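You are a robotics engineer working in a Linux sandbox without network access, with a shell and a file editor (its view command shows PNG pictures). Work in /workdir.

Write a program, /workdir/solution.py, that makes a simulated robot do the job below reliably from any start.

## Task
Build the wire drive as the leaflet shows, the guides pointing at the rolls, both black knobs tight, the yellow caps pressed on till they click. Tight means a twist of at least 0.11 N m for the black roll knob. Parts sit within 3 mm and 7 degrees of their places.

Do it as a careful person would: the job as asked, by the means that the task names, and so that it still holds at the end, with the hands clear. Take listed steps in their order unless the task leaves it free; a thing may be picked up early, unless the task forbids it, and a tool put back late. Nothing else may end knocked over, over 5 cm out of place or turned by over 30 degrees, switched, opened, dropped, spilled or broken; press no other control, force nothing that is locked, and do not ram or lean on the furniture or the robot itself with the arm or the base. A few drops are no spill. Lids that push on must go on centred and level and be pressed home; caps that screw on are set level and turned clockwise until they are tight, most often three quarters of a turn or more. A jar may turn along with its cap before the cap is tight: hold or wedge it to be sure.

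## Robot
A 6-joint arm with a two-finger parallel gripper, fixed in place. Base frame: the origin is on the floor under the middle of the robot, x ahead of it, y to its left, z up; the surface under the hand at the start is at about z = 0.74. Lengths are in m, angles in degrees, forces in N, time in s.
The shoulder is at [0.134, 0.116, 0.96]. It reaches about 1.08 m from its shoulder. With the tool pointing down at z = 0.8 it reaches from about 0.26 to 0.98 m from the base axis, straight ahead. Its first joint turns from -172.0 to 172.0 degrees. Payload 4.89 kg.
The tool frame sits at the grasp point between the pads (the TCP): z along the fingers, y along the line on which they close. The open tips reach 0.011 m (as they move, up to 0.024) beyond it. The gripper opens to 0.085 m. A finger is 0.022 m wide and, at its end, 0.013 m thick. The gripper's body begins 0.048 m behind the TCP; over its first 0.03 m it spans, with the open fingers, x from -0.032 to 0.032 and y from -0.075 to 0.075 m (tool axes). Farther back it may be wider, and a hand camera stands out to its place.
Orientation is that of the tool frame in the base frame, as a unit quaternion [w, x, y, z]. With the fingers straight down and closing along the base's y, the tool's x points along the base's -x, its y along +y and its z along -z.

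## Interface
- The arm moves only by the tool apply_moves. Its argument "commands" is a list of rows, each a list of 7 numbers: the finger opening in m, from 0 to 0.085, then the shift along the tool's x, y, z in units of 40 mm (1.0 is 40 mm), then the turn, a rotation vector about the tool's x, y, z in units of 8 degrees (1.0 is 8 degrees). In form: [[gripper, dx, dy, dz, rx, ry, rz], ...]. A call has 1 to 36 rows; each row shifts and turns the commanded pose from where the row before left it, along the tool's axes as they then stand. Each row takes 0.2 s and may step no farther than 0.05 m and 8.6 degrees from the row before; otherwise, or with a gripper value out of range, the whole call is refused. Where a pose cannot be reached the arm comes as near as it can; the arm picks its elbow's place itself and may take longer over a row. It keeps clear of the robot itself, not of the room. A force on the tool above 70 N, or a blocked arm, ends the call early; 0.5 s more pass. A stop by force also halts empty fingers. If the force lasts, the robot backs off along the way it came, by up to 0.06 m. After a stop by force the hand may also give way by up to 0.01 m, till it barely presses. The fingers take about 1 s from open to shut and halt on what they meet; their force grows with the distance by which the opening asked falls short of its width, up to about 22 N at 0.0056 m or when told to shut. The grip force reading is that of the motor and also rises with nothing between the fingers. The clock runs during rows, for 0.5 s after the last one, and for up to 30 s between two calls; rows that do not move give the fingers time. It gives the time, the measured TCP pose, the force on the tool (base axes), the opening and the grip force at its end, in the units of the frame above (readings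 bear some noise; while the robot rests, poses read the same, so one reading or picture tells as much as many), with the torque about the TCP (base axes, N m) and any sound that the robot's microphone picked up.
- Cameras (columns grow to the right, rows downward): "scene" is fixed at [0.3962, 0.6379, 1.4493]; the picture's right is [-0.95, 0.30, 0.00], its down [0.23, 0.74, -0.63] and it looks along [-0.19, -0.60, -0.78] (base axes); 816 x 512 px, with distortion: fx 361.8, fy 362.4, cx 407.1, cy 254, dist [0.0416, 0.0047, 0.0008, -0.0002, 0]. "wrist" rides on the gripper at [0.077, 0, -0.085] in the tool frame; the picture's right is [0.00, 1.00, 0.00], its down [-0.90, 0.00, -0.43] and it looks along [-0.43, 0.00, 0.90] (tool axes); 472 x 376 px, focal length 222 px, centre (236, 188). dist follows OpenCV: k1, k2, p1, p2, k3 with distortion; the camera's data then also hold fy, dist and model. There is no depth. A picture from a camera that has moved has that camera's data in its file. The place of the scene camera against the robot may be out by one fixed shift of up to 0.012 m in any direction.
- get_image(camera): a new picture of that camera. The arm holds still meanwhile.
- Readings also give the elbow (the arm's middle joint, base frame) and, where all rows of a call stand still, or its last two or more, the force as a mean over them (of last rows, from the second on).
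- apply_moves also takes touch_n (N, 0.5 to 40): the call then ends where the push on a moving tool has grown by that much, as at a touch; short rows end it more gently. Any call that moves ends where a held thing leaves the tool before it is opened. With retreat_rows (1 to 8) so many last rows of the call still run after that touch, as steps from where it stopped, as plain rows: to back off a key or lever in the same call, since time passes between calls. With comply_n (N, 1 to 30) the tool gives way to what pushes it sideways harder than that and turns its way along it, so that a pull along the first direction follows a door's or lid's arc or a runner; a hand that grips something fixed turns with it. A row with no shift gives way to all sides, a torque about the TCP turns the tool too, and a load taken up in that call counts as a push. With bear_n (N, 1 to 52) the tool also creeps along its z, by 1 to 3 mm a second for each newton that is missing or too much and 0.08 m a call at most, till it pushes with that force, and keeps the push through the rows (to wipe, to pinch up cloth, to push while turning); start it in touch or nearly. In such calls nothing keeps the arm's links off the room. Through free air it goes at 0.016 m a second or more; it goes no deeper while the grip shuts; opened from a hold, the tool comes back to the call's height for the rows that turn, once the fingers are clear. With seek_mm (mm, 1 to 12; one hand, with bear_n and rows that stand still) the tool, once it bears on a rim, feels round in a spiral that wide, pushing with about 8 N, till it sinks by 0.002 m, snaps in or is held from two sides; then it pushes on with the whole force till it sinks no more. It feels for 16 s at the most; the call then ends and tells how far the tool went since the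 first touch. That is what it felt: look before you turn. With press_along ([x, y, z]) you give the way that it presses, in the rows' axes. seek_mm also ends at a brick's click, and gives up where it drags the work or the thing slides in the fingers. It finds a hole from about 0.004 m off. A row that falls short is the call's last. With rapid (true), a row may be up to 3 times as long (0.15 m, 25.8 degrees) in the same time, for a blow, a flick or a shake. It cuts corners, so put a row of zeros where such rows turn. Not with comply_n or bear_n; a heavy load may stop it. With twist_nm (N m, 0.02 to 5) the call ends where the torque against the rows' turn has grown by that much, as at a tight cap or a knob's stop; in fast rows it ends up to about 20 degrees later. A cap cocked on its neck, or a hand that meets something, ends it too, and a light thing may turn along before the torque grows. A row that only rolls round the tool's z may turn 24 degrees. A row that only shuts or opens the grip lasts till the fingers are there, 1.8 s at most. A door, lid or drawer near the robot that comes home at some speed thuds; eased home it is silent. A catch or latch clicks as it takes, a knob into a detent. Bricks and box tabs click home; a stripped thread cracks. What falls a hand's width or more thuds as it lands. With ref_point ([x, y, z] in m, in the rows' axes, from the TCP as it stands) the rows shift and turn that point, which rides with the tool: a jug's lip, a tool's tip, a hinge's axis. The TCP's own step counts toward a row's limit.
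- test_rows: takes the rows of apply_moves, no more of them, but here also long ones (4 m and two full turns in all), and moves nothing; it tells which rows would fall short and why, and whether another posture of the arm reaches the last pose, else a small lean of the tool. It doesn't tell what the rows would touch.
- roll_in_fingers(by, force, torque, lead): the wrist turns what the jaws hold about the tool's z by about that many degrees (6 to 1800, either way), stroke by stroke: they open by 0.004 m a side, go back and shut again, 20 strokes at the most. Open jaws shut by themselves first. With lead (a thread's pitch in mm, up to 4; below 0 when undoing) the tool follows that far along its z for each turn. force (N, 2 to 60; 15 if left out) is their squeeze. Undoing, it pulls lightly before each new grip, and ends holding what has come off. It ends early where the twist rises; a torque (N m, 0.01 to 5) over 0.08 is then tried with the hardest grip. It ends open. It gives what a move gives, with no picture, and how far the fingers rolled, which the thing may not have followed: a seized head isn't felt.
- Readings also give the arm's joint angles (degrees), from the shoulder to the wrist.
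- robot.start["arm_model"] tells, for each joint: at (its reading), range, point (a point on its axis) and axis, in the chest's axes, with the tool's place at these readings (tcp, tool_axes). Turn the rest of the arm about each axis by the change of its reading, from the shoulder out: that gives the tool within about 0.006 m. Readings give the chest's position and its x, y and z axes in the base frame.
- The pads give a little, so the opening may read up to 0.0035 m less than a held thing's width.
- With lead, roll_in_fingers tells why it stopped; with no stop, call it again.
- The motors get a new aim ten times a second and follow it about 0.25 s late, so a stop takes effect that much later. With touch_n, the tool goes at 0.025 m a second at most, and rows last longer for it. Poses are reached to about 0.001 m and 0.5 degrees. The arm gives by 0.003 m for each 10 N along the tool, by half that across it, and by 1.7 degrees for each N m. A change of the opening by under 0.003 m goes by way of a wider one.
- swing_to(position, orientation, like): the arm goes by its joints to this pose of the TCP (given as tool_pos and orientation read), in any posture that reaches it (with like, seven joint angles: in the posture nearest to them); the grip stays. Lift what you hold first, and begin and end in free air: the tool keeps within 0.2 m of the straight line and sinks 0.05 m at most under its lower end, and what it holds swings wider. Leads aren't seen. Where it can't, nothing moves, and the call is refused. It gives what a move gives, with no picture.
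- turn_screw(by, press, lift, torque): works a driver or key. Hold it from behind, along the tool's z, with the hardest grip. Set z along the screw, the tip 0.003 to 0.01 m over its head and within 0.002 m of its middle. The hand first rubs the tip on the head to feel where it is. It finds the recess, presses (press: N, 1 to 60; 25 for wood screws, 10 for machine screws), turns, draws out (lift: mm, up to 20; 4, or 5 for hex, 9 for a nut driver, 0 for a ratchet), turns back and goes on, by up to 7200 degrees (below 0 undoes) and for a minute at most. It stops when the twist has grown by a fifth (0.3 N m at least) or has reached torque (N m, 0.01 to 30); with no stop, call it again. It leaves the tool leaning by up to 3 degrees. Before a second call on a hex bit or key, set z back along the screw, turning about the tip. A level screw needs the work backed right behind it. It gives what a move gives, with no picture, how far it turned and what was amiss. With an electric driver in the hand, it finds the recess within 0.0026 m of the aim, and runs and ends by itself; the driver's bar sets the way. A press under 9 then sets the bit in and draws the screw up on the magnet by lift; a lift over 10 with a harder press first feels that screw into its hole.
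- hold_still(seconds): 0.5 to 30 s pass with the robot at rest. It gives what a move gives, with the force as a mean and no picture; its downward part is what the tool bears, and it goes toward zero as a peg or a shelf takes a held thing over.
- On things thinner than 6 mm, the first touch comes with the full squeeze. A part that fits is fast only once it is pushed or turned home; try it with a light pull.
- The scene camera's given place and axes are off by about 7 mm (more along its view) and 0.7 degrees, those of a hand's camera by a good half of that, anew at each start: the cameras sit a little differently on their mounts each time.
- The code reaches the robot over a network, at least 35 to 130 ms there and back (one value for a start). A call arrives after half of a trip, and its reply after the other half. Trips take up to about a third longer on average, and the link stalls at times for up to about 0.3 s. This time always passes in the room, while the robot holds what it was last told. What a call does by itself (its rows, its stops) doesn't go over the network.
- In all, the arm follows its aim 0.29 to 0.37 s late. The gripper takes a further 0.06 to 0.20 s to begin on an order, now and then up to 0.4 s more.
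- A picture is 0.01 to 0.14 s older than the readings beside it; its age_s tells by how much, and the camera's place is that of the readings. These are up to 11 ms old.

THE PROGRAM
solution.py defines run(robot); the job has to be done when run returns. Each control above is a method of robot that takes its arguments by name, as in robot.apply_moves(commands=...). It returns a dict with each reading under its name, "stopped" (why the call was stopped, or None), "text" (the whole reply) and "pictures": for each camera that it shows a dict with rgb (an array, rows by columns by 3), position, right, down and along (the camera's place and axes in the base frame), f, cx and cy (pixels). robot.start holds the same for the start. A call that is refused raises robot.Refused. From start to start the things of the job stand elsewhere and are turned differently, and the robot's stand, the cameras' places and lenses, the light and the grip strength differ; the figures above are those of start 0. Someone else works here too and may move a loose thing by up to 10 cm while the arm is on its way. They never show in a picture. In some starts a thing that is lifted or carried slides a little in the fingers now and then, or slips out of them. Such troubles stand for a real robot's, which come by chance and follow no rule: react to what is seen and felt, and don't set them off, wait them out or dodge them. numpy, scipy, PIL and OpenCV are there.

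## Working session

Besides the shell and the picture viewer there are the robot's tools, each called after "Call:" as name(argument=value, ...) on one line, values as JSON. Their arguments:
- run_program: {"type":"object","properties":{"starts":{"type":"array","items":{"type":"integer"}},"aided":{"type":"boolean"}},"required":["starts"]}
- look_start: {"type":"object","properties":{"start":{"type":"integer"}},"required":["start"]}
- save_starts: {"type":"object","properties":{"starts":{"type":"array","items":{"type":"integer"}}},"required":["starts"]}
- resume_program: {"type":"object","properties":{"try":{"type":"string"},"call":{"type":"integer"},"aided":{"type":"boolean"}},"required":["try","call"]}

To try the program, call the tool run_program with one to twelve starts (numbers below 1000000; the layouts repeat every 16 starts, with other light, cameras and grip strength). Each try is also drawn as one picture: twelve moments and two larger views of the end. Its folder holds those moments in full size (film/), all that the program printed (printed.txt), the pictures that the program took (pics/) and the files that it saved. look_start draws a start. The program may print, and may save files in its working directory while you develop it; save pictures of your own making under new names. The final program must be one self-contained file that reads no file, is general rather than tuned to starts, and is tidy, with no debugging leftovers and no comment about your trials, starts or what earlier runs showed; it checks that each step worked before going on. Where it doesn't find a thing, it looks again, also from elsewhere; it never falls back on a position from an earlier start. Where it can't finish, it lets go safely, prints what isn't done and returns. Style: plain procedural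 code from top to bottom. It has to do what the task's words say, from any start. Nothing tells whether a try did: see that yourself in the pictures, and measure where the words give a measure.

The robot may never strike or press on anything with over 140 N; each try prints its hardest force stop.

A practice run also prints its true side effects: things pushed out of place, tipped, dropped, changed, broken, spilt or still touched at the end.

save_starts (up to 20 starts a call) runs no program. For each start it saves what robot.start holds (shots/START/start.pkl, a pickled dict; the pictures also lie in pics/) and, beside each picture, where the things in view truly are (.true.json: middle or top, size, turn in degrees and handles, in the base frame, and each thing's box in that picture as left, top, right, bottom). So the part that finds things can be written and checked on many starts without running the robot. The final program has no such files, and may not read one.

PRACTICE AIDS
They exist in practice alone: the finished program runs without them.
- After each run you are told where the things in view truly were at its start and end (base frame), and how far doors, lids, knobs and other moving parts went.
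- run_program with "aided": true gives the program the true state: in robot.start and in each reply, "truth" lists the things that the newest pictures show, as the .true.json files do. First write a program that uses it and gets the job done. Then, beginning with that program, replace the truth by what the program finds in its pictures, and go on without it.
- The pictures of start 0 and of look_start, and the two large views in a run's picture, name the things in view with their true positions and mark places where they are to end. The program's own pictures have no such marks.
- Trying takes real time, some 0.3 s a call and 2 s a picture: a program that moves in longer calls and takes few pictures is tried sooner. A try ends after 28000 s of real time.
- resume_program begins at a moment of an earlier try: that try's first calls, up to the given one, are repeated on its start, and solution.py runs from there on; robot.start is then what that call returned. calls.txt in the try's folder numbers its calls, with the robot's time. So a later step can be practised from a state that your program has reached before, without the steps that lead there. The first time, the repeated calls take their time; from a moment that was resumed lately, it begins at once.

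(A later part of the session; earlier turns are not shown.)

```bash
cd /workdir; cat src/00_head.py src/20_arm.py src/60_plan.py
```

```text
"""Builds the four-roll wire drive in the order of its leaflet.

The wrist camera finds the drive and is calibrated on it. Each part is then found on the bench, gripped, measured
in the fingers, felt into its seat and checked. Shapes are given in mm, all else is in m, radians and N.
The drive's frame lies on its plate, midway between the roll studs: x to the torch, y away from the robot, z up.
"""
from collections import Counter
from contextlib import suppress
from functools import cache
from itertools import cycle, pairwise, product
from types import SimpleNamespace

import cv2
import numpy as np
from numpy.linalg import inv, norm
from scipy.ndimage import gaussian_filter
from scipy.spatial import ConvexHull
from scipy.spatial.transform import Rotation

DEG = np.pi / 180
UP = np.array([0.0, 0.0, 1.0])


# ---------------------------------------------------------------- poses

def pose(rotation, position):
    frame = np.eye(4)
    frame[:3, :3], frame[:3, 3] = rotation, position
    return frame


def nudge(x=0.0, y=0.0, z=0.0, rx=0.0, ry=0.0, rz=0.0):
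    """A shift and a rotation vector as a pose."""
    return pose(cv2.Rodrigues(np.array([rx, ry, rz], float))[0], [x, y, z])


def carry(frame, points):
    return np.asarray(points) @ frame[:3, :3].T + frame[:3, 3]


def apart(a, b):
    """The distance between two poses, seen from above."""
    return norm(a[:2, 3] - b[:2, 3])


def lattice(x, y, z):
    return np.stack(np.meshgrid(x, y, z), -1).reshape(-1, 3)


def wrap(angle):
    return (angle + np.pi) % (2 * np.pi) - np.pi


def yaw_of(frame):
    return np.arctan2(frame[1, 0], frame[0, 0])


def tool_pose(position, heading, tilt=0.0):
    """Fingers down, leaning by tilt toward the heading and closing across it; the camera rides behind them."""
    return nudge(*position, rz=heading) @ nudge(ry=np.pi - tilt)


def heading_of(tool):
    return np.arctan2(-tool[0, 1], tool[1, 1])


def tilt_of(tool):
    return np.arctan2(-tool[2, 0], -tool[2, 2])


# ---------------------------------------------------------------- moving the arm

OPEN = 0.085
SHOULDER = np.array([0.06, 0.0, 0.96])
ARM_LENGTH = 0.817
ROLL_LIMIT = 172 * DEG


def swivel(point):
    """The first joint's angle with the wrist over this point."""
    x, y, _ = point - SHOULDER
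    return np.arctan2(y, x) - np.arcsin(0.134 / max(np.hypot(x, y), 0.2))


def wrist_joints(tool):
    """The middles of the wrist's two housings and of the forearm's end, with the tool in this pose."""
    wrist = tool[:3, 3] - 0.242 * tool[:3, 2]
    angle = swivel(wrist)
    side = np.array([-np.sin(angle), np.cos(angle), 0])
    link = np.cross(side, tool[:3, 2])
    link *= 0.1 / norm(link)
    return wrist, wrist + link, wrist + link - 0.134 * side


def reachable(tool, spare=0.012):
    """Whether the arm is long enough, with some to spare, and the wrist can roll that far."""
    outer, inner, forearm = wrist_joints(tool)
    rolls = (inner - outer) @ tool[:3, 0] > 0.1 * np.cos(ROLL_LIMIT)
    return rolls and 0.22 < norm(forearm - SHOULDER) < ARM_LENGTH - spare


def take_reading(job, reply):
    w, x, y, z = reply["orientation"]
    job.reply, job.clicked = reply, job.clicked or "snap" in reply["text"]
    job.at = pose(Rotation.from_quat([x, y, z, w]).as_matrix(), reply["tool_pos"] + job.bias)
    return reply


def send(job, poses, rest=0, **options):
    """Moves through poses that lie a row apart, then rests for some rows. Returns why it stopped, if it did."""
    rows = []
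    for target in poses:
        step = inv(job.aim) @ target
        turn = Rotation.from_matrix(step[:3, :3]).as_rotvec()
        rows.append([job.grip, *(step[:3, 3] / 0.04).tolist(), *(turn / (8 * DEG)).tolist()])
        job.aim = target
    rows += [[job.grip, 0, 0, 0, 0, 0, 0]] * rest
    for first in range(0, len(rows), 36):
        if take_reading(job, job.robot.apply_moves(commands=rows[first:first + 36], **options))["stopped"]:
            break
    if job.reply["stopped"] or "bear_n" in options or norm(job.at[:3, 3] - job.aim[:3, 3]) > 0.012:
        job.aim = job.at
    return job.reply["stopped"]


def path(start, end, step=0.045):
    """Poses along a straight line; the heading turns the way that the wrist's range allows."""
    a, b = start[:3, 3], end[:3, 3]
    roll_a, roll_b = wrap(heading_of(start) - swivel(a)), wrap(heading_of(end) - swivel(b))
    tilt_a, tilt_b = tilt_of(start), tilt_of(end)
    turn = abs(roll_b - roll_a + swivel(b) - swivel(a)) + abs(tilt_b - tilt_a)
    count = int(max(norm(b - a) / step, turn / (7 * DEG))) + 1
    while True:
        poses = [start]
        for s in np.arange(1, count + 1) / count:
            point = a + s * (b - a)
            heading = swivel(point) + roll_a + s * (roll_b - roll_a)
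            poses.append(tool_pose(point, heading, tilt_a + s * (tilt_b - tilt_a)))
        if all(np.trace(p[:3, :3].T @ q[:3, :3]) > 1 + 2 * np.cos(8.3 * DEG) for p, q in pairwise(poses)):
            return poses[1:]
        count += 1


def move(job, *targets, step=0.045, rest=0, **options):
    poses = [job.aim]
    for target in targets:
        poses += path(poses[-1], target, step)
    return send(job, poses[1:], rest, **options)


def settle(job, target, within=0.0006, tries=4):
    """Moves to a pose in free air and trims what the readings show to be amiss."""
    for _ in range(tries):
        if move(job, target, rest=2):
            return
        miss = inv(target) @ job.at
        turn = Rotation.from_matrix(miss[:3, :3]).as_rotvec()
        job.aim = target @ nudge(*miss[:3, 3] * 0.5, *turn * 0.5)
        if norm(job.at[:2, 3] - target[:2, 3]) < within and norm(turn) < 0.5 * DEG:
            return


def raised(tool, height):
    """The pose at no less than this height."""
    return nudge(z=max(height - tool[2, 3], 0)) @ tool


def drawn_in(tool):
    """The pose, moved toward the robot till it is within reach."""
    inward = (SHOULDER - tool[:3, 3]) * [1, 1, 0]
    for distance in np.arange(0, 0.3, 0.005):
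        nearer = nudge(*inward * distance / norm(inward)) @ tool
        if norm(wrist_joints(nearer)[2] - SHOULDER) < ARM_LENGTH - 0.004:
            return nearer
    return tool


def travel(job, target):
    """Goes up, across above everything on the bench, and down."""
    height, poses = job.bench + 0.155, [job.aim]
    for corner in (drawn_in(raised(job.aim, height)), drawn_in(raised(target, height)), target):
        if norm(corner - poses[-1]) > 1e-4:
            poses += [drawn_in(tool) for tool in path(poses[-1], corner, 0.04)]
    if stopped := move(job, *poses[1:], step=0.049, rest=2):
        raise RuntimeError("the arm was stopped on its way: " + stopped)


def set_grip(job, opening):
    job.grip = float(np.clip(opening, 0, OPEN))
    send(job, [], rest=3)


# ---------------------------------------------------------------- choosing a grip

ANY_WAY = tuple(range(0, 360, 10))
# The grips to fit a part with: the fingertips' place on it (mm), its width there, and the tool's headings against it.
GRIPS = {
    "block": [((0, 0, 12), 13.8, (0, 180)), ((0, 0, 12), 16, (90, 270))],
    "pinion": [((0, 0, 11.5), 16, ANY_WAY)],
    "gear": [((0, 0, 10.5), 18, ANY_WAY)],
    "roll": [((0, 0, 2), 36.6, ANY_WAY)],
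    "blue guide": [((-25.5, 0, -5), 14, (180,))],
    "brass guide": [((-25.5, 0, -5), 14, (180,))],
    "knob": [((0, 0, 9.5), 25, ANY_WAY)],
    "red arm": [((-46, -5.65, 2.5), 14.5, (180,))],
    "green arm": [((46, -5.65, 2.5), 14.5, (0,))],
    "tensioner": [((-26.5, 0, -5), 14.6, (180,))],
    "cap": [((0, 0, 3), 16, ANY_WAY)],
}
TILTS = np.array([0, 15, -15, 30, -30, 38, -42, -52]) * DEG
HOVER = 0.045


@cache
def hand_points(width, opening):
    """Points that fill the room taken by the hand while it shuts from the opening to the width."""
    tip, sides = tip_depth(width), []
    for back in np.arange(0, 0.073, 0.004):
        wide = np.interp(back, [0.017, 0.02, 0.033, 0.036], [0.011, 0.014, 0.014, 0.0205])
        thick = np.interp(back, [0.017, 0.048], [0.013, 0.034])
        sides.append(lattice(np.linspace(-wide, wide, 6), np.linspace(width / 2, opening / 2 + thick, 6), tip - back))
    sides.append(lattice(np.linspace(-0.032, 0.032, 7), np.linspace(0, opening / 2 + 0.034, 7), [-0.048, -0.063]))
    sides.append(lattice(np.linspace(-0.06, 0.042, 9), np.linspace(0, 0.06, 6), [-0.078, -0.1, -0.13, -0.16]))
    sides.append(lattice(np.linspace(0.055, 0.097, 5), [0, 0.008, 0.016], [-0.076, -0.1, -0.12]))
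    points = np.vstack(sides)
    return np.vstack([points, points * [1, -1, 1]])


@cache
def skin(name):
    """Points a millimetre apart along the edges of a part."""
    return np.vstack([np.linspace(a, b, int(norm(b - a) / 0.001) + 2) for a, b in SHAPES[name].ends])


def gap(points, things, enough):
    """The least distance of the points from things with a shape and a frame; below 0 where they sink in."""
    for thing in things:
        local = carry(inv(thing.frame), points)
        low, high = thing.shape.corners.min(0), thing.shape.corners.max(0)
        local = local[((local > low - enough) & (local < high + enough)).all(1)]
        for planes in thing.shape.planes if len(local) else []:
            enough = min(enough, (local @ planes[:, :3].T + planes[:, 3]).max(1).min())
    return enough


def fixtures(job):
    return [SimpleNamespace(shape=shape, frame=job.drive) for shape in (DRIVE, STAND)] + job.fitted


def surroundings(job, part):
    return fixtures(job) + [other for other in job.loose if other is not part and apart(other.frame, part.frame) < 0.22]


def hidden_share(job, part, eye):
    """How much of the part the drive hides from this eye."""
    points, frame = carry(part.frame, skin(part.name)[::40]), inv(job.drive)
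    return np.logical_or(*[behind(shape, carry(frame, points), carry(frame, eye)) for shape in (DRIVE, STAND)]).mean()


def fitting_grips(part):
    for tips, width, turns in GRIPS[part.name] if part.upright else []:
        for turn in turns:
            tool = tool_pose(carry(part.frame, np.array(tips) / 1000), yaw_of(part.frame) + turn * DEG)
            yield SimpleNamespace(tool=tool @ nudge(z=-tip_depth(width / 1000)), width=width / 1000, cost=0, final=True)


def pinch(points, tips):
    """Where pads with their tips in this pose meet the points on either side, and how ill they would hold them."""
    x, y, z = carry(inv(tips), points).T
    touched, surely = (np.abs(x) < 0.0125) & (z < 0.001), (np.abs(x) < 0.0085) & (z < -0.002)
    if not surely.any():
        return None
    low, high = y[touched].min(), y[touched].max()
    contacts = surely & (y < low + 0.0004), surely & (y > high - 0.0004)
    if not (contacts[0].any() and contacts[1].any() and 0.009 < high - low < 0.066):
        return None
    left, right = (points[contact] @ np.column_stack([np.cross(tips[:3, 1], UP), UP]) for contact in contacts)
    askew = np.maximum(left.min(0) - right.max(0), right.min(0) - left.max(0)).max()
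    slight = min(np.ptp(left[:, 0]), np.ptp(right[:, 0])) < 0.0019 or high - low < 0.012
    at_edge = max(3 * max(0.006 + z[contact].min(), 0) + max(abs(x[contact].mean()) - 0.005, 0) for contact in contacts)
    return (low, high, 3 * max(askew - 0.0005, 0) + 0.02 * slight + at_edge) if askew < 0.008 else None


def standing(part, hold, width):
    """The tool's pose that stands a part so held on the origin, as nearly upright as the hand's tilt allows.
    Also returns how far the part then still leans, and how far it hangs over the fingertips' lowest point."""
    tilt = np.clip(wrap(np.pi - np.arctan2(-hold[0, 2], hold[2, 2])), TILTS.min(), TILTS.max())
    tool = tool_pose([0, 0, 0], 0, tilt)
    corners = carry(tool @ hold, part.shape.corners)
    lowest = min(corners[:, 2].min(), -tip_depth(width) * np.cos(tilt) - 0.011 * abs(np.sin(tilt)))
    lean = np.arccos(np.clip((tool @ hold)[2, 2], -1, 1))
    return nudge(*-corners.mean(0)[:2], -lowest) @ tool, lean, corners[:, 2].min() - lowest


def fetching_grips(part, tilt):
    """All grips at this tilt that hold the part well enough to stand it on a better place."""
    points, middle = carry(part.frame, skin(part.name)), middle_of(part)
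    heights = np.arange(points[:, 2].min() + 0.002, points[:, 2].max() - 0.003, 0.0025) + 0.011 * abs(np.sin(tilt))
    for heading in yaw_of(part.frame) + np.array(ANY_WAY) * DEG:
        ahead = np.array([np.cos(heading), np.sin(heading), 0])
        reach = int(np.abs((points - middle) @ ahead).max() / 0.004) + 1
        for along, height in product(np.arange(-reach, reach + 1) * 0.004, heights):
            tips = tool_pose((middle + along * ahead) * [1, 1, 0] + height * UP, heading, tilt)
            if found := pinch(points, tips):
                low, high, flaw = found
                width, pads = round(high - low, 3), tips @ nudge(y=(low + high) / 2, z=-0.006)
                tool = pads @ nudge(z=0.006 - tip_depth(width))
                _, lean, hang = standing(part, inv(tool) @ part.frame, width)
                cost = flaw + 0.12 * norm(pads[:3, 3] - middle) + 0.04 * width + 0.008 * abs(tilt) + 0.03 * lean + hang
                yield SimpleNamespace(tool=tool, width=width, cost=cost, final=False)


def arm_is_clear(job, tool):
    """Whether the wrist and the forearm stay above the drive and the loose parts."""
    points = np.vstack([np.linspace(a, b, 12) for a, b in pairwise([*wrist_joints(tool), SHOULDER])])
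    distance = norm((points - carry(job.drive, PLATE_MIDDLE))[:, :2], axis=1)
    return (points[:, 2] - job.bench > np.clip(0.2 - 0.4 * distance, 0.075, 0.168)).all()


def rate_grip(job, part, grip, margin):
    """How good a grip is with the fingers open by this margin a side: by the hand's room and the camera's view."""
    hover, spare = grip.tool @ nudge(z=-HOVER), max(0.012 - 0.003 * job.setbacks, 0.002)
    if not (reachable(grip.tool, spare) and reachable(hover, 0.004) and arm_is_clear(job, grip.tool)):
        return -np.inf
    hand = hand_points(grip.width, grip.width + 2 * margin)
    points = carry(grip.tool, hand)
    if points[:, 2].min() < job.bench + 0.001:
        return -np.inf
    way_in = [carry(hover, hand[::3]) + rise * UP for rise in (0, 0.025, 0.05)]
    room = gap(np.vstack([points] + way_in), surroundings(job, part), 0.01)
    if room < 0.002 - 0.0004 * job.setbacks:
        return -np.inf
    backward = carry(inv(job.drive), points)[:, 1] - 0.4 * (points[:, 2] - job.bench)
    beyond = backward.max() - max(carry(inv(job.drive) @ part.frame, part.shape.corners)[:, 1].max(), 0.2)
    hidden = hidden_share(job, part, carry(hover, MOUNT[:3, 3]))
    return room + margin - 0.25 * max(beyond, 0) - 0.005 * hidden


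def best_grip(job, part, grips, best=None):
    """The best of these grips and the best so far. Those that need less turning are tried first."""
    grips = list(grips)
    for grip in grips:
        grip.cost += 0.001 * abs(wrap(heading_of(grip.tool) - heading_of(job.aim)))
        grip.cost += 0.01 * sum(norm(grip.tool - tool) < 0.3 and apart(grip.tool, tool) < 0.01 for tool in job.failed)
    margins = (0.007, 0.0035, 0.002) if job.setbacks > 1 else (0.007, 0.0035)
    for grip, margin in product(sorted(grips, key=lambda grip: grip.cost), margins):
        if best is None or best.merit < 0.01 + margin - grip.cost - 0.001:
            merit = rate_grip(job, part, grip, margin) - grip.cost
            if merit > (best.merit if best else 0 if grip.final else -np.inf):
                best = SimpleNamespace(**vars(grip), merit=merit, opening=grip.width + 2 * margin)
    return best


def choose_grip(job, part):
    """The best grip to fit the part with or, failing that, to fetch it with."""
    best = best_grip(job, part, fitting_grips(part))
    for tilt in TILTS:
        if best is None or not best.final and best.merit < 0.013 - 0.008 * abs(tilt):
            best = best_grip(job, part, fetching_grips(part, tilt), best)
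    if best is None:
        raise RuntimeError(f"the {part.name} lies where it can't be gripped")
    return best


def way_out(job, part):
    """The shift after which the gripped part can go straight up: back along the fingers, and aside if need be."""
    hand = carry(job.at, hand_points(part.width, part.width)[::3])
    points = np.vstack([carry(part.frame, skin(part.name)[::9]), hand])
    things, back = surroundings(job, part), -0.022 * job.at[:3, 2]
    if middle_of(part)[2] > job.drive[2, 3]:
        return 0.035 * UP
    best = -np.inf, back
    for distance, turn in [(0, 0), *product((0.012, 0.024, 0.04), np.arange(8) * np.pi / 4)]:
        shift = back + distance * np.array([np.cos(turn), np.sin(turn), 0])
        steps = [shift * share for share in (0.3, 0.6)] + [shift + rise * UP for rise in np.arange(0, 0.07, 0.008)]
        room = gap(np.vstack([points + step for step in steps]), things, 0.005)
        if room > best[0]:
            best = room, shift
        if room == 0.005:
            break
    return best[1]
```

```bash
cd /workdir; cat src/70_pick.py src/80_fit.py
```

```text
# ---------------------------------------------------------------- keeping track of the loose parts

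# Views of the bench: the spot in the drive's frame, the heading against its y, and the distance, slant and tilt.
SURVEY = [(-0.39, 0.03, 0, 0.35, 8, 0), (-0.15, 0.03, 0, 0.35, 8, 0), (0.15, 0.03, 0, 0.35, 8, 0),
          (0.39, 0.03, 0, 0.35, 8, 0), (0.33, 0.22, 0, 0.33, 12, 0), (0, 0.22, 0, 0.33, 5, -5),
          (-0.33, 0.22, 0, 0.33, 12, 0)]
SEARCH = [(-0.11, 0.03, -80, 0.28, 35, 15), (0, -0.06, 0, 0.26, 30, 10), (0.11, 0.03, 80, 0.28, 35, 15),
          (0.1, 0.16, 70, 0.26, 10, 0), (-0.1, 0.16, -70, 0.26, 10, 0)]
SEARCH += [(u * side, v, 25 * side, 0.26, 15, 0) for v, side in ((-0.04, 1), (0.14, -1), (0.3, 1))
           for u in (-0.55, -0.35, -0.15, 0.15, 0.35, 0.55)]


def quality(job, part):
    """How far a sighting is trusted. Places where the fingers have found nothing count for less."""
    misses = sum(norm(middle_of(part) - point) < 0.015 for point in job.misses)
    return part.seen ** 2 * part.support * min(part.fill, 0.6) / np.sqrt(part.grain) * 0.3 ** misses


def take_note(job, picture, near=None, radius=np.inf):
    """Brings the list of loose parts up to date with a picture. Returns the parts that it adds."""
    found = [part for part in find_parts(job, picture, near, radius) if part.name != "dog hole" and part.seen > 0.4
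             and part.fill > 0.25 and part.support > (0.22 if part.fill > 0.45 else 0.28) and part.clutter < 0.25]
    kept = []
    for old in job.loose:
        pixels = project(picture, inv(picture.camera) @ old.frame, skin(old.name)[::40])
        sought = near is not None and norm(middle_of(old) - near) < radius - 0.01
        plain = sought and in_view(picture, pixels).mean() > 0.9
        rivals = [new for new in found if norm(middle_of(new) - middle_of(old)) < 0.028]
        if not plain and all(0.8 * quality(job, old) > quality(job, new) for new in rivals):
            kept.append(old)
            found = [new for new in found if all(new is not rival for rival in rivals)]
    job.loose = kept + found
    return found


def forget(job, part):
    job.loose = [other for other in job.loose if other is not part]


def survey(job, u, v, turn, distance, slant, tilt):
    job.grip = OPEN
    spot = carry(job.drive, [u, v, -DRIVE_HEIGHT])
    take_note(job, look_at(job, spot, yaw_of(job.drive) + (90 + turn) * DEG, distance, slant * DEG, tilt * DEG))


def look_closely(job, part, turns, slants):
    """Takes a picture of a part from the first of these sides and slants where the drive doesn't hide it."""
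    middle, views = middle_of(part), []
    for turn, slant in product(turns, slants):
        view = middle, swivel(middle) + turn * DEG, 0.18, slant * DEG, max(slant - 25, 0) * DEG
        tool = view_pose(job, *view)
        flaw = hidden_share(job, part, carry(tool, MOUNT[:3, 3])) + (not reachable(tool))
        views.append((flaw + 0.0005 * abs(turn - turns[0]) + 0.003 * abs(slant - slants[0]), view))
    job.grip = OPEN
    return look_at(job, *min(views, key=lambda each: each[0])[1])


def inspect(job, part, side):
    """Looks at a part from close by, and from all round if it may have fallen. Returns it as now seen, or None."""
    middle = middle_of(part)
    forget(job, part)
    picture = look_closely(job, part, (side, 0, -30, 30, -60, 60, -90, 90, -125, 125), (15, 30, 45))
    found = take_note(job, picture, middle, 0.125)
    seen = next((new for new in found if new.name == part.name and norm(middle_of(new) - middle) < 0.025), None)
    if part.name not in job.lost:
        return seen
    forget(job, seen)
    part, asides = seen or part, np.array([0, -20, 20, -40, 40])
    pictures = [look_closely(job, part, turn + asides, (38, 25, 12)) for turn in (-120, -40, 40, 120)]
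    room = SimpleNamespace(frame=nudge(*middle_of(part)[:2] - 0.07, job.bench), counts=(71, 71, 32))
    part = fallen_part(job, pictures, part.name, room, part.frame)
    job.loose += [part] if part else []
    return part


def locate(job, name):
    """A loose part of this kind, just seen from close by. Where none is known, the bench is searched."""
    views, sides = SEARCH[:5] + SURVEY + SEARCH[5:], cycle((0, 0, 60, -60))
    for _ in range(len(views) + 12):
        known = [part for part in job.loose if part.name == name and quality(job, part) > 0.15]
        if known:
            if part := inspect(job, max(known, key=lambda part: quality(job, part)), next(sides)):
                return part
        elif views:
            u, v, turn, *rest = views.pop(0)
            survey(job, u, v, turn + 30 * (job.setbacks % 3) * (-1) ** job.setbacks, *rest)
    job.lost.add(name)
    job.stray, job.misses = name, []
    raise RuntimeError(f"the {name} was not found")


# ---------------------------------------------------------------- picking up and putting down

def follow(job, part):
    """Tells from a new picture whether an upright part is still in its place on the bench, and refines that place."""
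    if not part.upright or middle_of(part)[2] > job.drive[2, 3]:
        return True
    picture = snap(job)
    cover(picture, fixtures(job))
    now = match(picture, evidence_in(picture), part.name, part.frame, 8)
    if now.seen < 0.5:
        return True
    sharpen(picture, now)
    if now.fill < 0.15 or now.support < 0.12:
        return False
    part.frame = now.frame
    return True


def holding(job):
    return job.held is not None and job.reply["opening"] > job.held.width - 0.005


def let_go(job, opening):
    """Opens the fingers and draws them back."""
    job.held = None
    set_grip(job, opening)
    move(job, drawn_in(job.aim @ nudge(z=-HOVER)), step=0.02, rest=2)


def grasp(job, part, grip):
    """Shuts the fingers on the part; part.hold is then its pose in the tool's frame."""
    hold = inv(grip.tool) @ part.frame
    job.grip = grip.opening
    travel(job, grip.tool @ nudge(z=-HOVER))
    if not follow(job, part):
        job.misses.append(middle_of(part))
        raise RuntimeError(f"the {part.name} is no longer where it was seen")
    tool = part.frame @ inv(hold)
    settle(job, tool @ nudge(z=-0.032), within=0.001)
    if move(job, tool, step=0.01, touch_n=8, rest=2):
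        job.failed.append(grip.tool)
        let_go(job, grip.opening)
        raise RuntimeError(f"the fingers met something beside the {part.name}")
    set_grip(job, 0)
    part.width, miss = job.reply["opening"], (inv(job.at) @ tool)[:3, 3]
    part.hold = nudge(miss[0], 0, miss[2]) @ hold
    if part.name == "block" and part.upright and (part.width > 0.015) != (grip.width > 0.015):
        part.hold = part.hold @ nudge(rz=np.pi / 2)
    measure_hold(job, part)
    as_planned = abs(part.width - grip.width) < (0.004 if grip.final else 0.009)
    if part.width < 0.008 or not as_planned and (grip.final or part.support < 0.3):
        job.failed.append(grip.tool)
        job.misses.append(middle_of(part))
        let_go(job, max(grip.opening, part.width + 0.006))
        raise RuntimeError(f"the fingers did not shut on the {part.name}")
    job.held = part
    forget(job, part)


def pick_up(job, part, grip):
    grasp(job, part, grip)
    if move(job, nudge(*way_out(job, part)) @ job.aim, step=0.015):
        raise RuntimeError(f"lifting the {part.name} was stopped")


def measure_hold(job, part):
    """Measures the part in the fingers. Returns how far it has slid between the pads, and how far it has turned."""
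    pads = nudge(z=tip_depth(part.width) - 0.006)

    def hold_for(x):
        return pads @ nudge(*x[:3], ry=x[3]) @ inv(pads) @ part.hold

    x, part.support = fit_edges(part.shape, [snap(job)], lambda picture, x: inv(MOUNT @ job.mount) @ hold_for(x),
                                [0.001, 0.0005, 0.0005, 0.02], reach=4)
    part.hold = hold_for(x)
    return norm(x[:3]), abs(x[3])


def free_place(job, part):
    """The tool's pose that stands the held part on a free spot, where it can be gripped for fitting."""
    width = round(part.width, 3)
    stance, lean, _ = standing(part, part.hold, width)
    part.upright = lean < 30 * DEG
    spots = carry(job.drive, lattice(np.r_[-0.44:-0.19:0.03, 0.2:0.45:0.03], np.r_[0:0.17:0.03], -DRIVE_HEIGHT))
    others = [middle_of(other) for other in job.loose] + [frame[:3, 3] for frame in job.failed + [job.drive]]
    room = np.minimum(norm((spots[:, None] - others)[..., :2], axis=2).min(1), 0.1)
    stretch = norm((spots - SHOULDER)[:, :2], axis=1)
    merits = room - 0.07 * norm(spots - job.at[:3, 3], axis=1) - 0.5 * np.maximum(np.abs(stretch - 0.6) - 0.18, 0)
    for spot, turn in product(spots[np.argsort(-merits)[:25]], (0, -45, 45, -90, 90, -135, 135)):
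        tool = nudge(*spot, rz=swivel(spot) + turn * DEG) @ stance
        placed = SimpleNamespace(**{**vars(part), "frame": tool @ part.hold})
        if rate_grip(job, placed, SimpleNamespace(tool=nudge(z=0.003) @ tool, width=width), 0.006) > 0.013:
            if not part.upright or best_grip(job, placed, fitting_grips(placed)):
                return tool
    raise RuntimeError(f"there is no free spot for the {part.name}")


def put_down(job, part):
    """Stands the held part on the bench. If it touches too soon, something may lie there, so a second spot is taken."""
    for _ in range(2):
        tool = free_place(job, part)
        travel(job, nudge(z=0.025) @ tool)
        move(job, nudge(z=-0.012) @ tool, step=0.005, touch_n=3)
        if not holding(job):
            raise RuntimeError(f"the {part.name} slipped out")
        if job.at[2, 3] < tool[2, 3] + 0.008:
            break
        job.failed.append(tool)
        job.lost.add(part.name)
    part.frame = job.at @ part.hold
    job.loose.append(part)
    let_go(job, part.width + 0.012)
# ---------------------------------------------------------------- fitting the parts

# The leaflet's steps: the part, its seat in the drive's frame (mm) and yaw, and how high over that it begins to enter.
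STEPS = [
    ("block", (0, 18.5, 0), 0, 6.6), ("pinion", (0, -21.2, 0), 0, 21.3),
    ("gear", (-32, 0, 0), 0, 30.3), ("gear", (32, 0, 0), 0, 30.3),
    ("roll", (-32, 0, 9.5), 0, 21), ("roll", (32, 0, 9.5), 0, 21),
    ("blue guide", (-84, 18.5, 15.3), 0, 10), ("brass guide", (84, 18.5, 15.3), 180, 10),
    ("knob", (-32, 0, 22), 0, 8.3), ("knob", (32, 0, 22), 0, 8.3),
    ("red arm", (-16, 64.2, 10.8), 1.5, 24), ("green arm", (16, 64.2, 10.8), -1.5, 24),
    ("tensioner", (-70, 95, 17.8), -90, 10), ("tensioner", (70, 95, 17.8), -90, 10),
    ("cap", (-16, 64.2, 26), 0, 8.8), ("cap", (16, 64.2, 26), 0, 8.8),
]


def tool_for(part, seat):
    """The upright pose of the tool that has the held part in this seat."""
    heading = heading_of(seat @ inv(part.hold))
    tool = tool_pose([0, 0, 0], heading)
    return nudge(*seat[:3, 3] - (tool @ part.hold)[:3, 3]) @ tool


def roomiest(job, part, seat):
    """The seat, turned as far as the part's symmetry allows to give the hand most room."""
    width, period = round(part.width, 3), RESTS[part.name][0][2]

    def merit(seat):
        tool = tool_for(part, seat)
        room = gap(carry(tool, hand_points(width, width + 0.008)), fixtures(job), 0.008)
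        return room - 0.001 * abs(wrap(heading_of(tool) - swivel(tool[:3, 3]))) - (not reachable(tool))

    return max((seat @ nudge(rz=turn * DEG) for turn in range(0, 360, max(period, 10))), key=merit)


def height_over(job, part, seat):
    return (job.at @ part.hold)[2, 3] - seat[2, 3]


def bring_over(job, part, seat, entry):
    """Carries the part to just over its seat and makes sure that it has kept its place in the fingers."""
    before = part.support
    travel(job, nudge(z=entry + 0.008) @ tool_for(part, seat))
    slid, turned = measure_hold(job, part)
    doubt = max(slid / 0.0013, turned / (2.5 * DEG), 0.7 * before / (part.support + 0.01))
    if doubt > 1 + 0.25 * job.setbacks:
        raise RuntimeError(f"the {part.name} has slid in the fingers")


def lay_in(job, part, seat, entry):
    """Brings a rod in nose up till its thick end meets the back of the cradle, and keeps it there while it is
    levelled and lowered. So its free end never bears on the rim, which would swing it up between the pads."""
    heel = seat @ nudge(x=-0.013, z=-0.0045)
    from_heel = inv(heel) @ tool_for(part, seat)

    def tool(ahead, rise, pitch):
        return heel @ nudge(x=ahead, z=rise, ry=-pitch * DEG) @ from_heel

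    pitch = next((pitch for pitch in (15, 12, 9) if reachable(tool(-0.003, entry + 0.002, pitch), 0.005)), 7)
    rise = 0.0072 - 0.013 * np.sin(pitch * DEG)
    settle(job, tool(-0.003, entry + 0.002, pitch))
    move(job, tool(-0.003, rise, pitch), step=0.005, touch_n=5)
    if not move(job, nudge(*0.007 * seat[:3, 0]) @ job.aim, step=0.0007, touch_n=4):
        raise RuntimeError(f"the {part.name} missed its cradle")
    ahead, _, rise = (inv(heel) @ job.at @ inv(from_heel))[:3, 3]
    levelling = [tool(ahead, rise, angle) for angle in np.linspace(pitch, 0, 7)[1:]]
    lowering = [tool(ahead, height, 0) for height in np.linspace(rise, 0.0005, 5)]
    move(job, *levelling, *lowering, rest=2, bear_n=3, press_along=part.hold[:3, 0].tolist())


def slip_on(job, part, seat, entry):
    """Lowers a part onto its pin or into its socket, and feels round for the way in where it lands on the rim.
    An arm that binds on its pin is only eased on, as feeling round would swing it."""
    tool, proud = tool_for(part, seat), PROUD.get(part.name, 0)
    settle(job, nudge(z=entry + 0.003) @ tool)
    move(job, nudge(z=proud - 0.003) @ tool, step=0.005, touch_n=4)
    for _ in range(5 if part.name in ARMS else 2):
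        height = height_over(job, part, seat)
        if not holding(job) or height < proud + (0.0022 if part.name in ARMS else 0.0014):
            return
        if part.name in ARMS and height < entry - 0.003:
            move(job, nudge(z=-height - 0.003) @ job.aim, step=0.003, touch_n=5)
        else:
            send(job, [], rest=3, bear_n=8, seek_mm=3)


def hang_on(job, part, seat, entry):
    """Slips an arm on swung outward, so that its roller passes the feed roll, and then swings it in."""
    slip_on(job, part, seat @ nudge(rz=4.5 * DEG * np.sign(part.shape.middle[0])), entry)
    move(job, tool_for(part, pose(seat[:3, :3], (job.at @ part.hold)[:3, 3])), rest=2)


def lower_into(job, part, seat, entry):
    (lay_in if part.name in RODS else hang_on if part.name in ARMS else slip_on)(job, part, seat, entry)
    if not holding(job):
        raise RuntimeError(f"the {part.name} slipped out")
    leeway = 0.0036 if part.name in RODS + ARMS else max(PROUD.get(part.name, 0) + 0.0014, 0.002)
    if not -0.003 < height_over(job, part, seat) < leeway or apart(job.at @ part.hold, seat) > 0.0035:
        raise RuntimeError(f"the {part.name} did not go into its seat")


def start_thread(job, part, seat, entry):
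    """Turns the knob about its own axis, lightly pressed on, till a light pull shows that its thread has caught."""
    for _ in range(3):
        knob = job.at @ part.hold
        send(job, [knob @ nudge(rz=-turn * DEG) @ inv(part.hold) for turn in range(8, 121, 8)], bear_n=4)
        if move(job, nudge(z=0.005) @ job.aim, step=0.001, touch_n=7) and holding(job):
            return
        lower_into(job, part, seat, entry)
    raise RuntimeError("the knob's thread did not catch")


def tighten(job, part, seat):
    """Screws the knob down till the twist rises, then tries it with a slow turn."""
    job.held, job.stray, foot = None, part.name, height_over(job, part, seat)
    for _ in range(6):
        reply = take_reading(job, job.robot.roll_in_fingers(by=1800, force=15, torque=0.16, lead=1.0))
        job.aim, job.grip = job.at, max(reply["opening"], part.width + 0.008)
        if reply["opening"] < part.width - 0.005:
            raise RuntimeError("the knob came off its stud")
        foot = max(foot - 0.001 * reply.get("fingers rolled", 0) / 360, 0)
        settle(job, tool_pose(tool_for(part, seat)[:3, 3] + foot * UP, heading_of(job.at)), within=0.001)
        if reply["stopped"]:
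            set_grip(job, 0)
            send(job, [job.aim @ nudge(rz=turn * DEG) for turn in range(1, 13)], twist_nm=0.12)
            if take_reading(job, job.robot.hold_still(seconds=0.5))["wrist_torque"][2] < -0.13:
                return
    let_go(job, part.width + 0.008)
    raise RuntimeError("the knob did not come tight")


def press_home(job, part, seat):
    """Presses the cap till it clicks: in the grip first, then with the shut fingertips."""
    for force in (13, 16):
        if not job.clicked:
            send(job, [], rest=8, bear_n=force)
    if not job.clicked:
        job.stray = part.name
        let_go(job, part.width + 0.008)
        set_grip(job, 0)
        settle(job, tool_pose(carry(seat, [0, 0, 0.02 + tip_depth(0)]), heading_of(job.at)))
        send(job, [], rest=12, bear_n=25)
    if not job.clicked:
        raise RuntimeError("the cap did not click")


def in_seat(part, seat):
    """Whether the part is in its seat, if not yet swung, screwed or pressed home."""
    offset = inv(seat) @ part.frame
    swing = np.clip(yaw_of(offset), -0.25, 0.25) if part.name in ARMS else 0
    height = np.clip(offset[2, 3], 0, PROUD.get(part.name, 0))
    return mismatch(part.name, part.frame, seat @ nudge(z=height, rz=swing)) < 0.003


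def check_seat(job, part, seat, pictures):
    """Measures a released part, trying also the ways in which it can sit amiss. Tells whether it is in its seat."""
    guesses = [seat]
    if part.name in RODS:
        guesses += [seat @ nudge(x=-0.013, ry=-pitch * DEG) @ nudge(x=0.013) for pitch in (14, 22)]
    if part.name in ARMS:
        guesses += [seat @ nudge(rz=swing * DEG) for swing in (-3, 3, -6, 6, -10, 10)]
    for picture in pictures:
        backdrop(picture, [thing for thing in fixtures(job) if thing is not part])
    fits = [fit_pose(pictures, part.name, guess) for guess in guesses]
    part.support, part.frame = max(fits, key=lambda each: each[0])
    return part.support > 0.27 and in_seat(part, seat)


def straighten(job, part, seat):
    """Swings an arm into line by shutting the fingers on the end of its bar."""
    if abs(yaw_of(inv(seat) @ part.frame)) > 1.2 * DEG:
        tips = carry(seat, [0.074 * np.sign(part.shape.middle[0]), -0.00565, 0.012])
        tools = [tool_pose(tips + tip_depth(0.0145) * UP, yaw_of(seat) + turn) for turn in (0, np.pi)]
        tool = min(tools, key=lambda tool: abs(wrap(heading_of(tool) - heading_of(job.at))) + 9 * (not reachable(tool)))
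        job.grip = 0.038
        travel(job, nudge(z=0.02) @ tool)
        settle(job, nudge(z=0.008) @ tool)
        if not move(job, tool, step=0.004, touch_n=6):
            set_grip(job, 0.011)
        let_go(job, 0.024)
        check_seat(job, part, seat, [snap(job)])
    if abs(yaw_of(inv(seat) @ part.frame)) > 2.5 * DEG:
        raise RuntimeError(f"the {part.name} stands askew")


def take_part(job, name):
    """Gets a part of this kind into the grip that fits it, by way of a free spot where it lies awkwardly."""
    for _ in range(6):
        part = locate(job, name)
        grip = choose_grip(job, part)
        pick_up(job, part, grip)
        if grip.final:
            return part
        put_down(job, part)
    raise RuntimeError(f"the {name} could not be gripped for fitting")


def look_along(job, part):
    """Looks for a part that has slipped out, on the bench under the way that it was carried. Tells if it's found."""
    way = np.array([job.at[:3, 3], middle_of(part)]) * [1, 1, 0] + job.bench * UP
    known = sum(other.name == part.name for other in job.loose)
    for spot in np.linspace(*way, int(norm(way[1] - way[0]) / 0.15) + 2):
        take_note(job, look_at(job, spot, swivel(spot), 0.28, 12 * DEG))
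        if sum(other.name == part.name for other in job.loose) > known:
            return True
    return False


def free_hand(job):
    """Puts down what the fingers hold, or looks where it has fallen."""
    part = job.held
    send(job, [], rest=3)
    if holding(job):
        put_down(job, part)
    elif part:
        job.held, job.grip = None, OPEN
        job.lost.add(part.name)
        job.stray = None if look_along(job, part) else part.name


def clear_drive(job, seat):
    """Looks for a part that may be astray on the drive. Returns it if it's in the seat, else takes it off."""
    part = search_drive(job, job.stray)
    if part and in_seat(part, seat):
        return part
    if part:
        job.lost.add(part.name)
        pick_up(job, part, choose_grip(job, part))
        job.stray = None
        put_down(job, part)
    job.stray = None


def fit_part(job, name, seat, entry):
    """Takes up one step where it stands, be it fresh or after a setback."""
    job.clicked, checked = False, True
    if job.held:
        free_hand(job)
    part = clear_drive(job, seat) if job.stray else None
    if part is None:
        part, checked = take_part(job, name), name in PROUD
        seat = roomiest(job, part, seat)
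        bring_over(job, part, seat, entry)
        lower_into(job, part, seat, entry)
        if name == "knob":
            start_thread(job, part, seat, entry)
    elif name in PROUD:
        part.frame, part.upright = seat @ nudge(z=(inv(seat) @ part.frame)[2, 3]), True
        grasp(job, part, choose_grip(job, part))
        seat = roomiest(job, part, seat)
    if name in PROUD:
        (tighten if name == "knob" else press_home)(job, part, seat)
    job.stray = name
    let_go(job, max(job.grip, job.reply["opening"] + 0.008))
    if not (checked or check_seat(job, part, seat, [snap(job)])):
        raise RuntimeError(f"the {name} does not seem to be in its seat")
    if name in ARMS:
        straighten(job, part, seat)
    else:
        part.frame = seat
    job.stray, part.seat, part.entry = None, seat, entry
    job.fitted.append(part)


def do_step(job, name, seat, entry):
    for job.setbacks in range(12):
        try:
            return fit_part(job, name, seat, entry)
        except RuntimeError as trouble:
            print("Setback:", trouble)
        except job.robot.Refused as trouble:
            print("Refused:", trouble)
            job.aim = job.at
    raise RuntimeError(f"the {name} could not be fitted")


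def check_all(job):
    """Looks once more at the parts that only lie or swing in their seats, and fits them again if they have moved."""
    pictures = view_drive(job)
    for part in [part for part in job.fitted if part.name in RODS + ARMS]:
        swung = not check_seat(job, part, part.seat, pictures) or abs(yaw_of(inv(part.seat) @ part.frame)) > 2.5 * DEG
        if swung:
            job.fitted, job.stray = [other for other in job.fitted if other is not part], part.name
            do_step(job, part.name, part.seat, part.entry)


def run(robot):
    job = start_job(robot)
    try:
        find_drive(job)
        for view in SURVEY:
            survey(job, *view)
        for name, place, yaw, entry in STEPS:
            do_step(job, name, job.drive @ nudge(*np.array(place) / 1000, rz=yaw * DEG), entry / 1000)
        check_all(job)
        print("The wire drive is built.")
    except (RuntimeError, robot.Refused) as trouble:
        missing = Counter(step[0] for step in STEPS) - Counter(part.name for part in job.fitted)
        print(f"Stopped, as {trouble}. Not fitted:", ", ".join(missing.elements()) or "nothing")
    with suppress(RuntimeError, robot.Refused):
        if holding(job):
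            put_down(job, job.held)
    with suppress(RuntimeError, robot.Refused):
        travel(job, drawn_in(raised(job.aim, job.bench + 0.25)))
```

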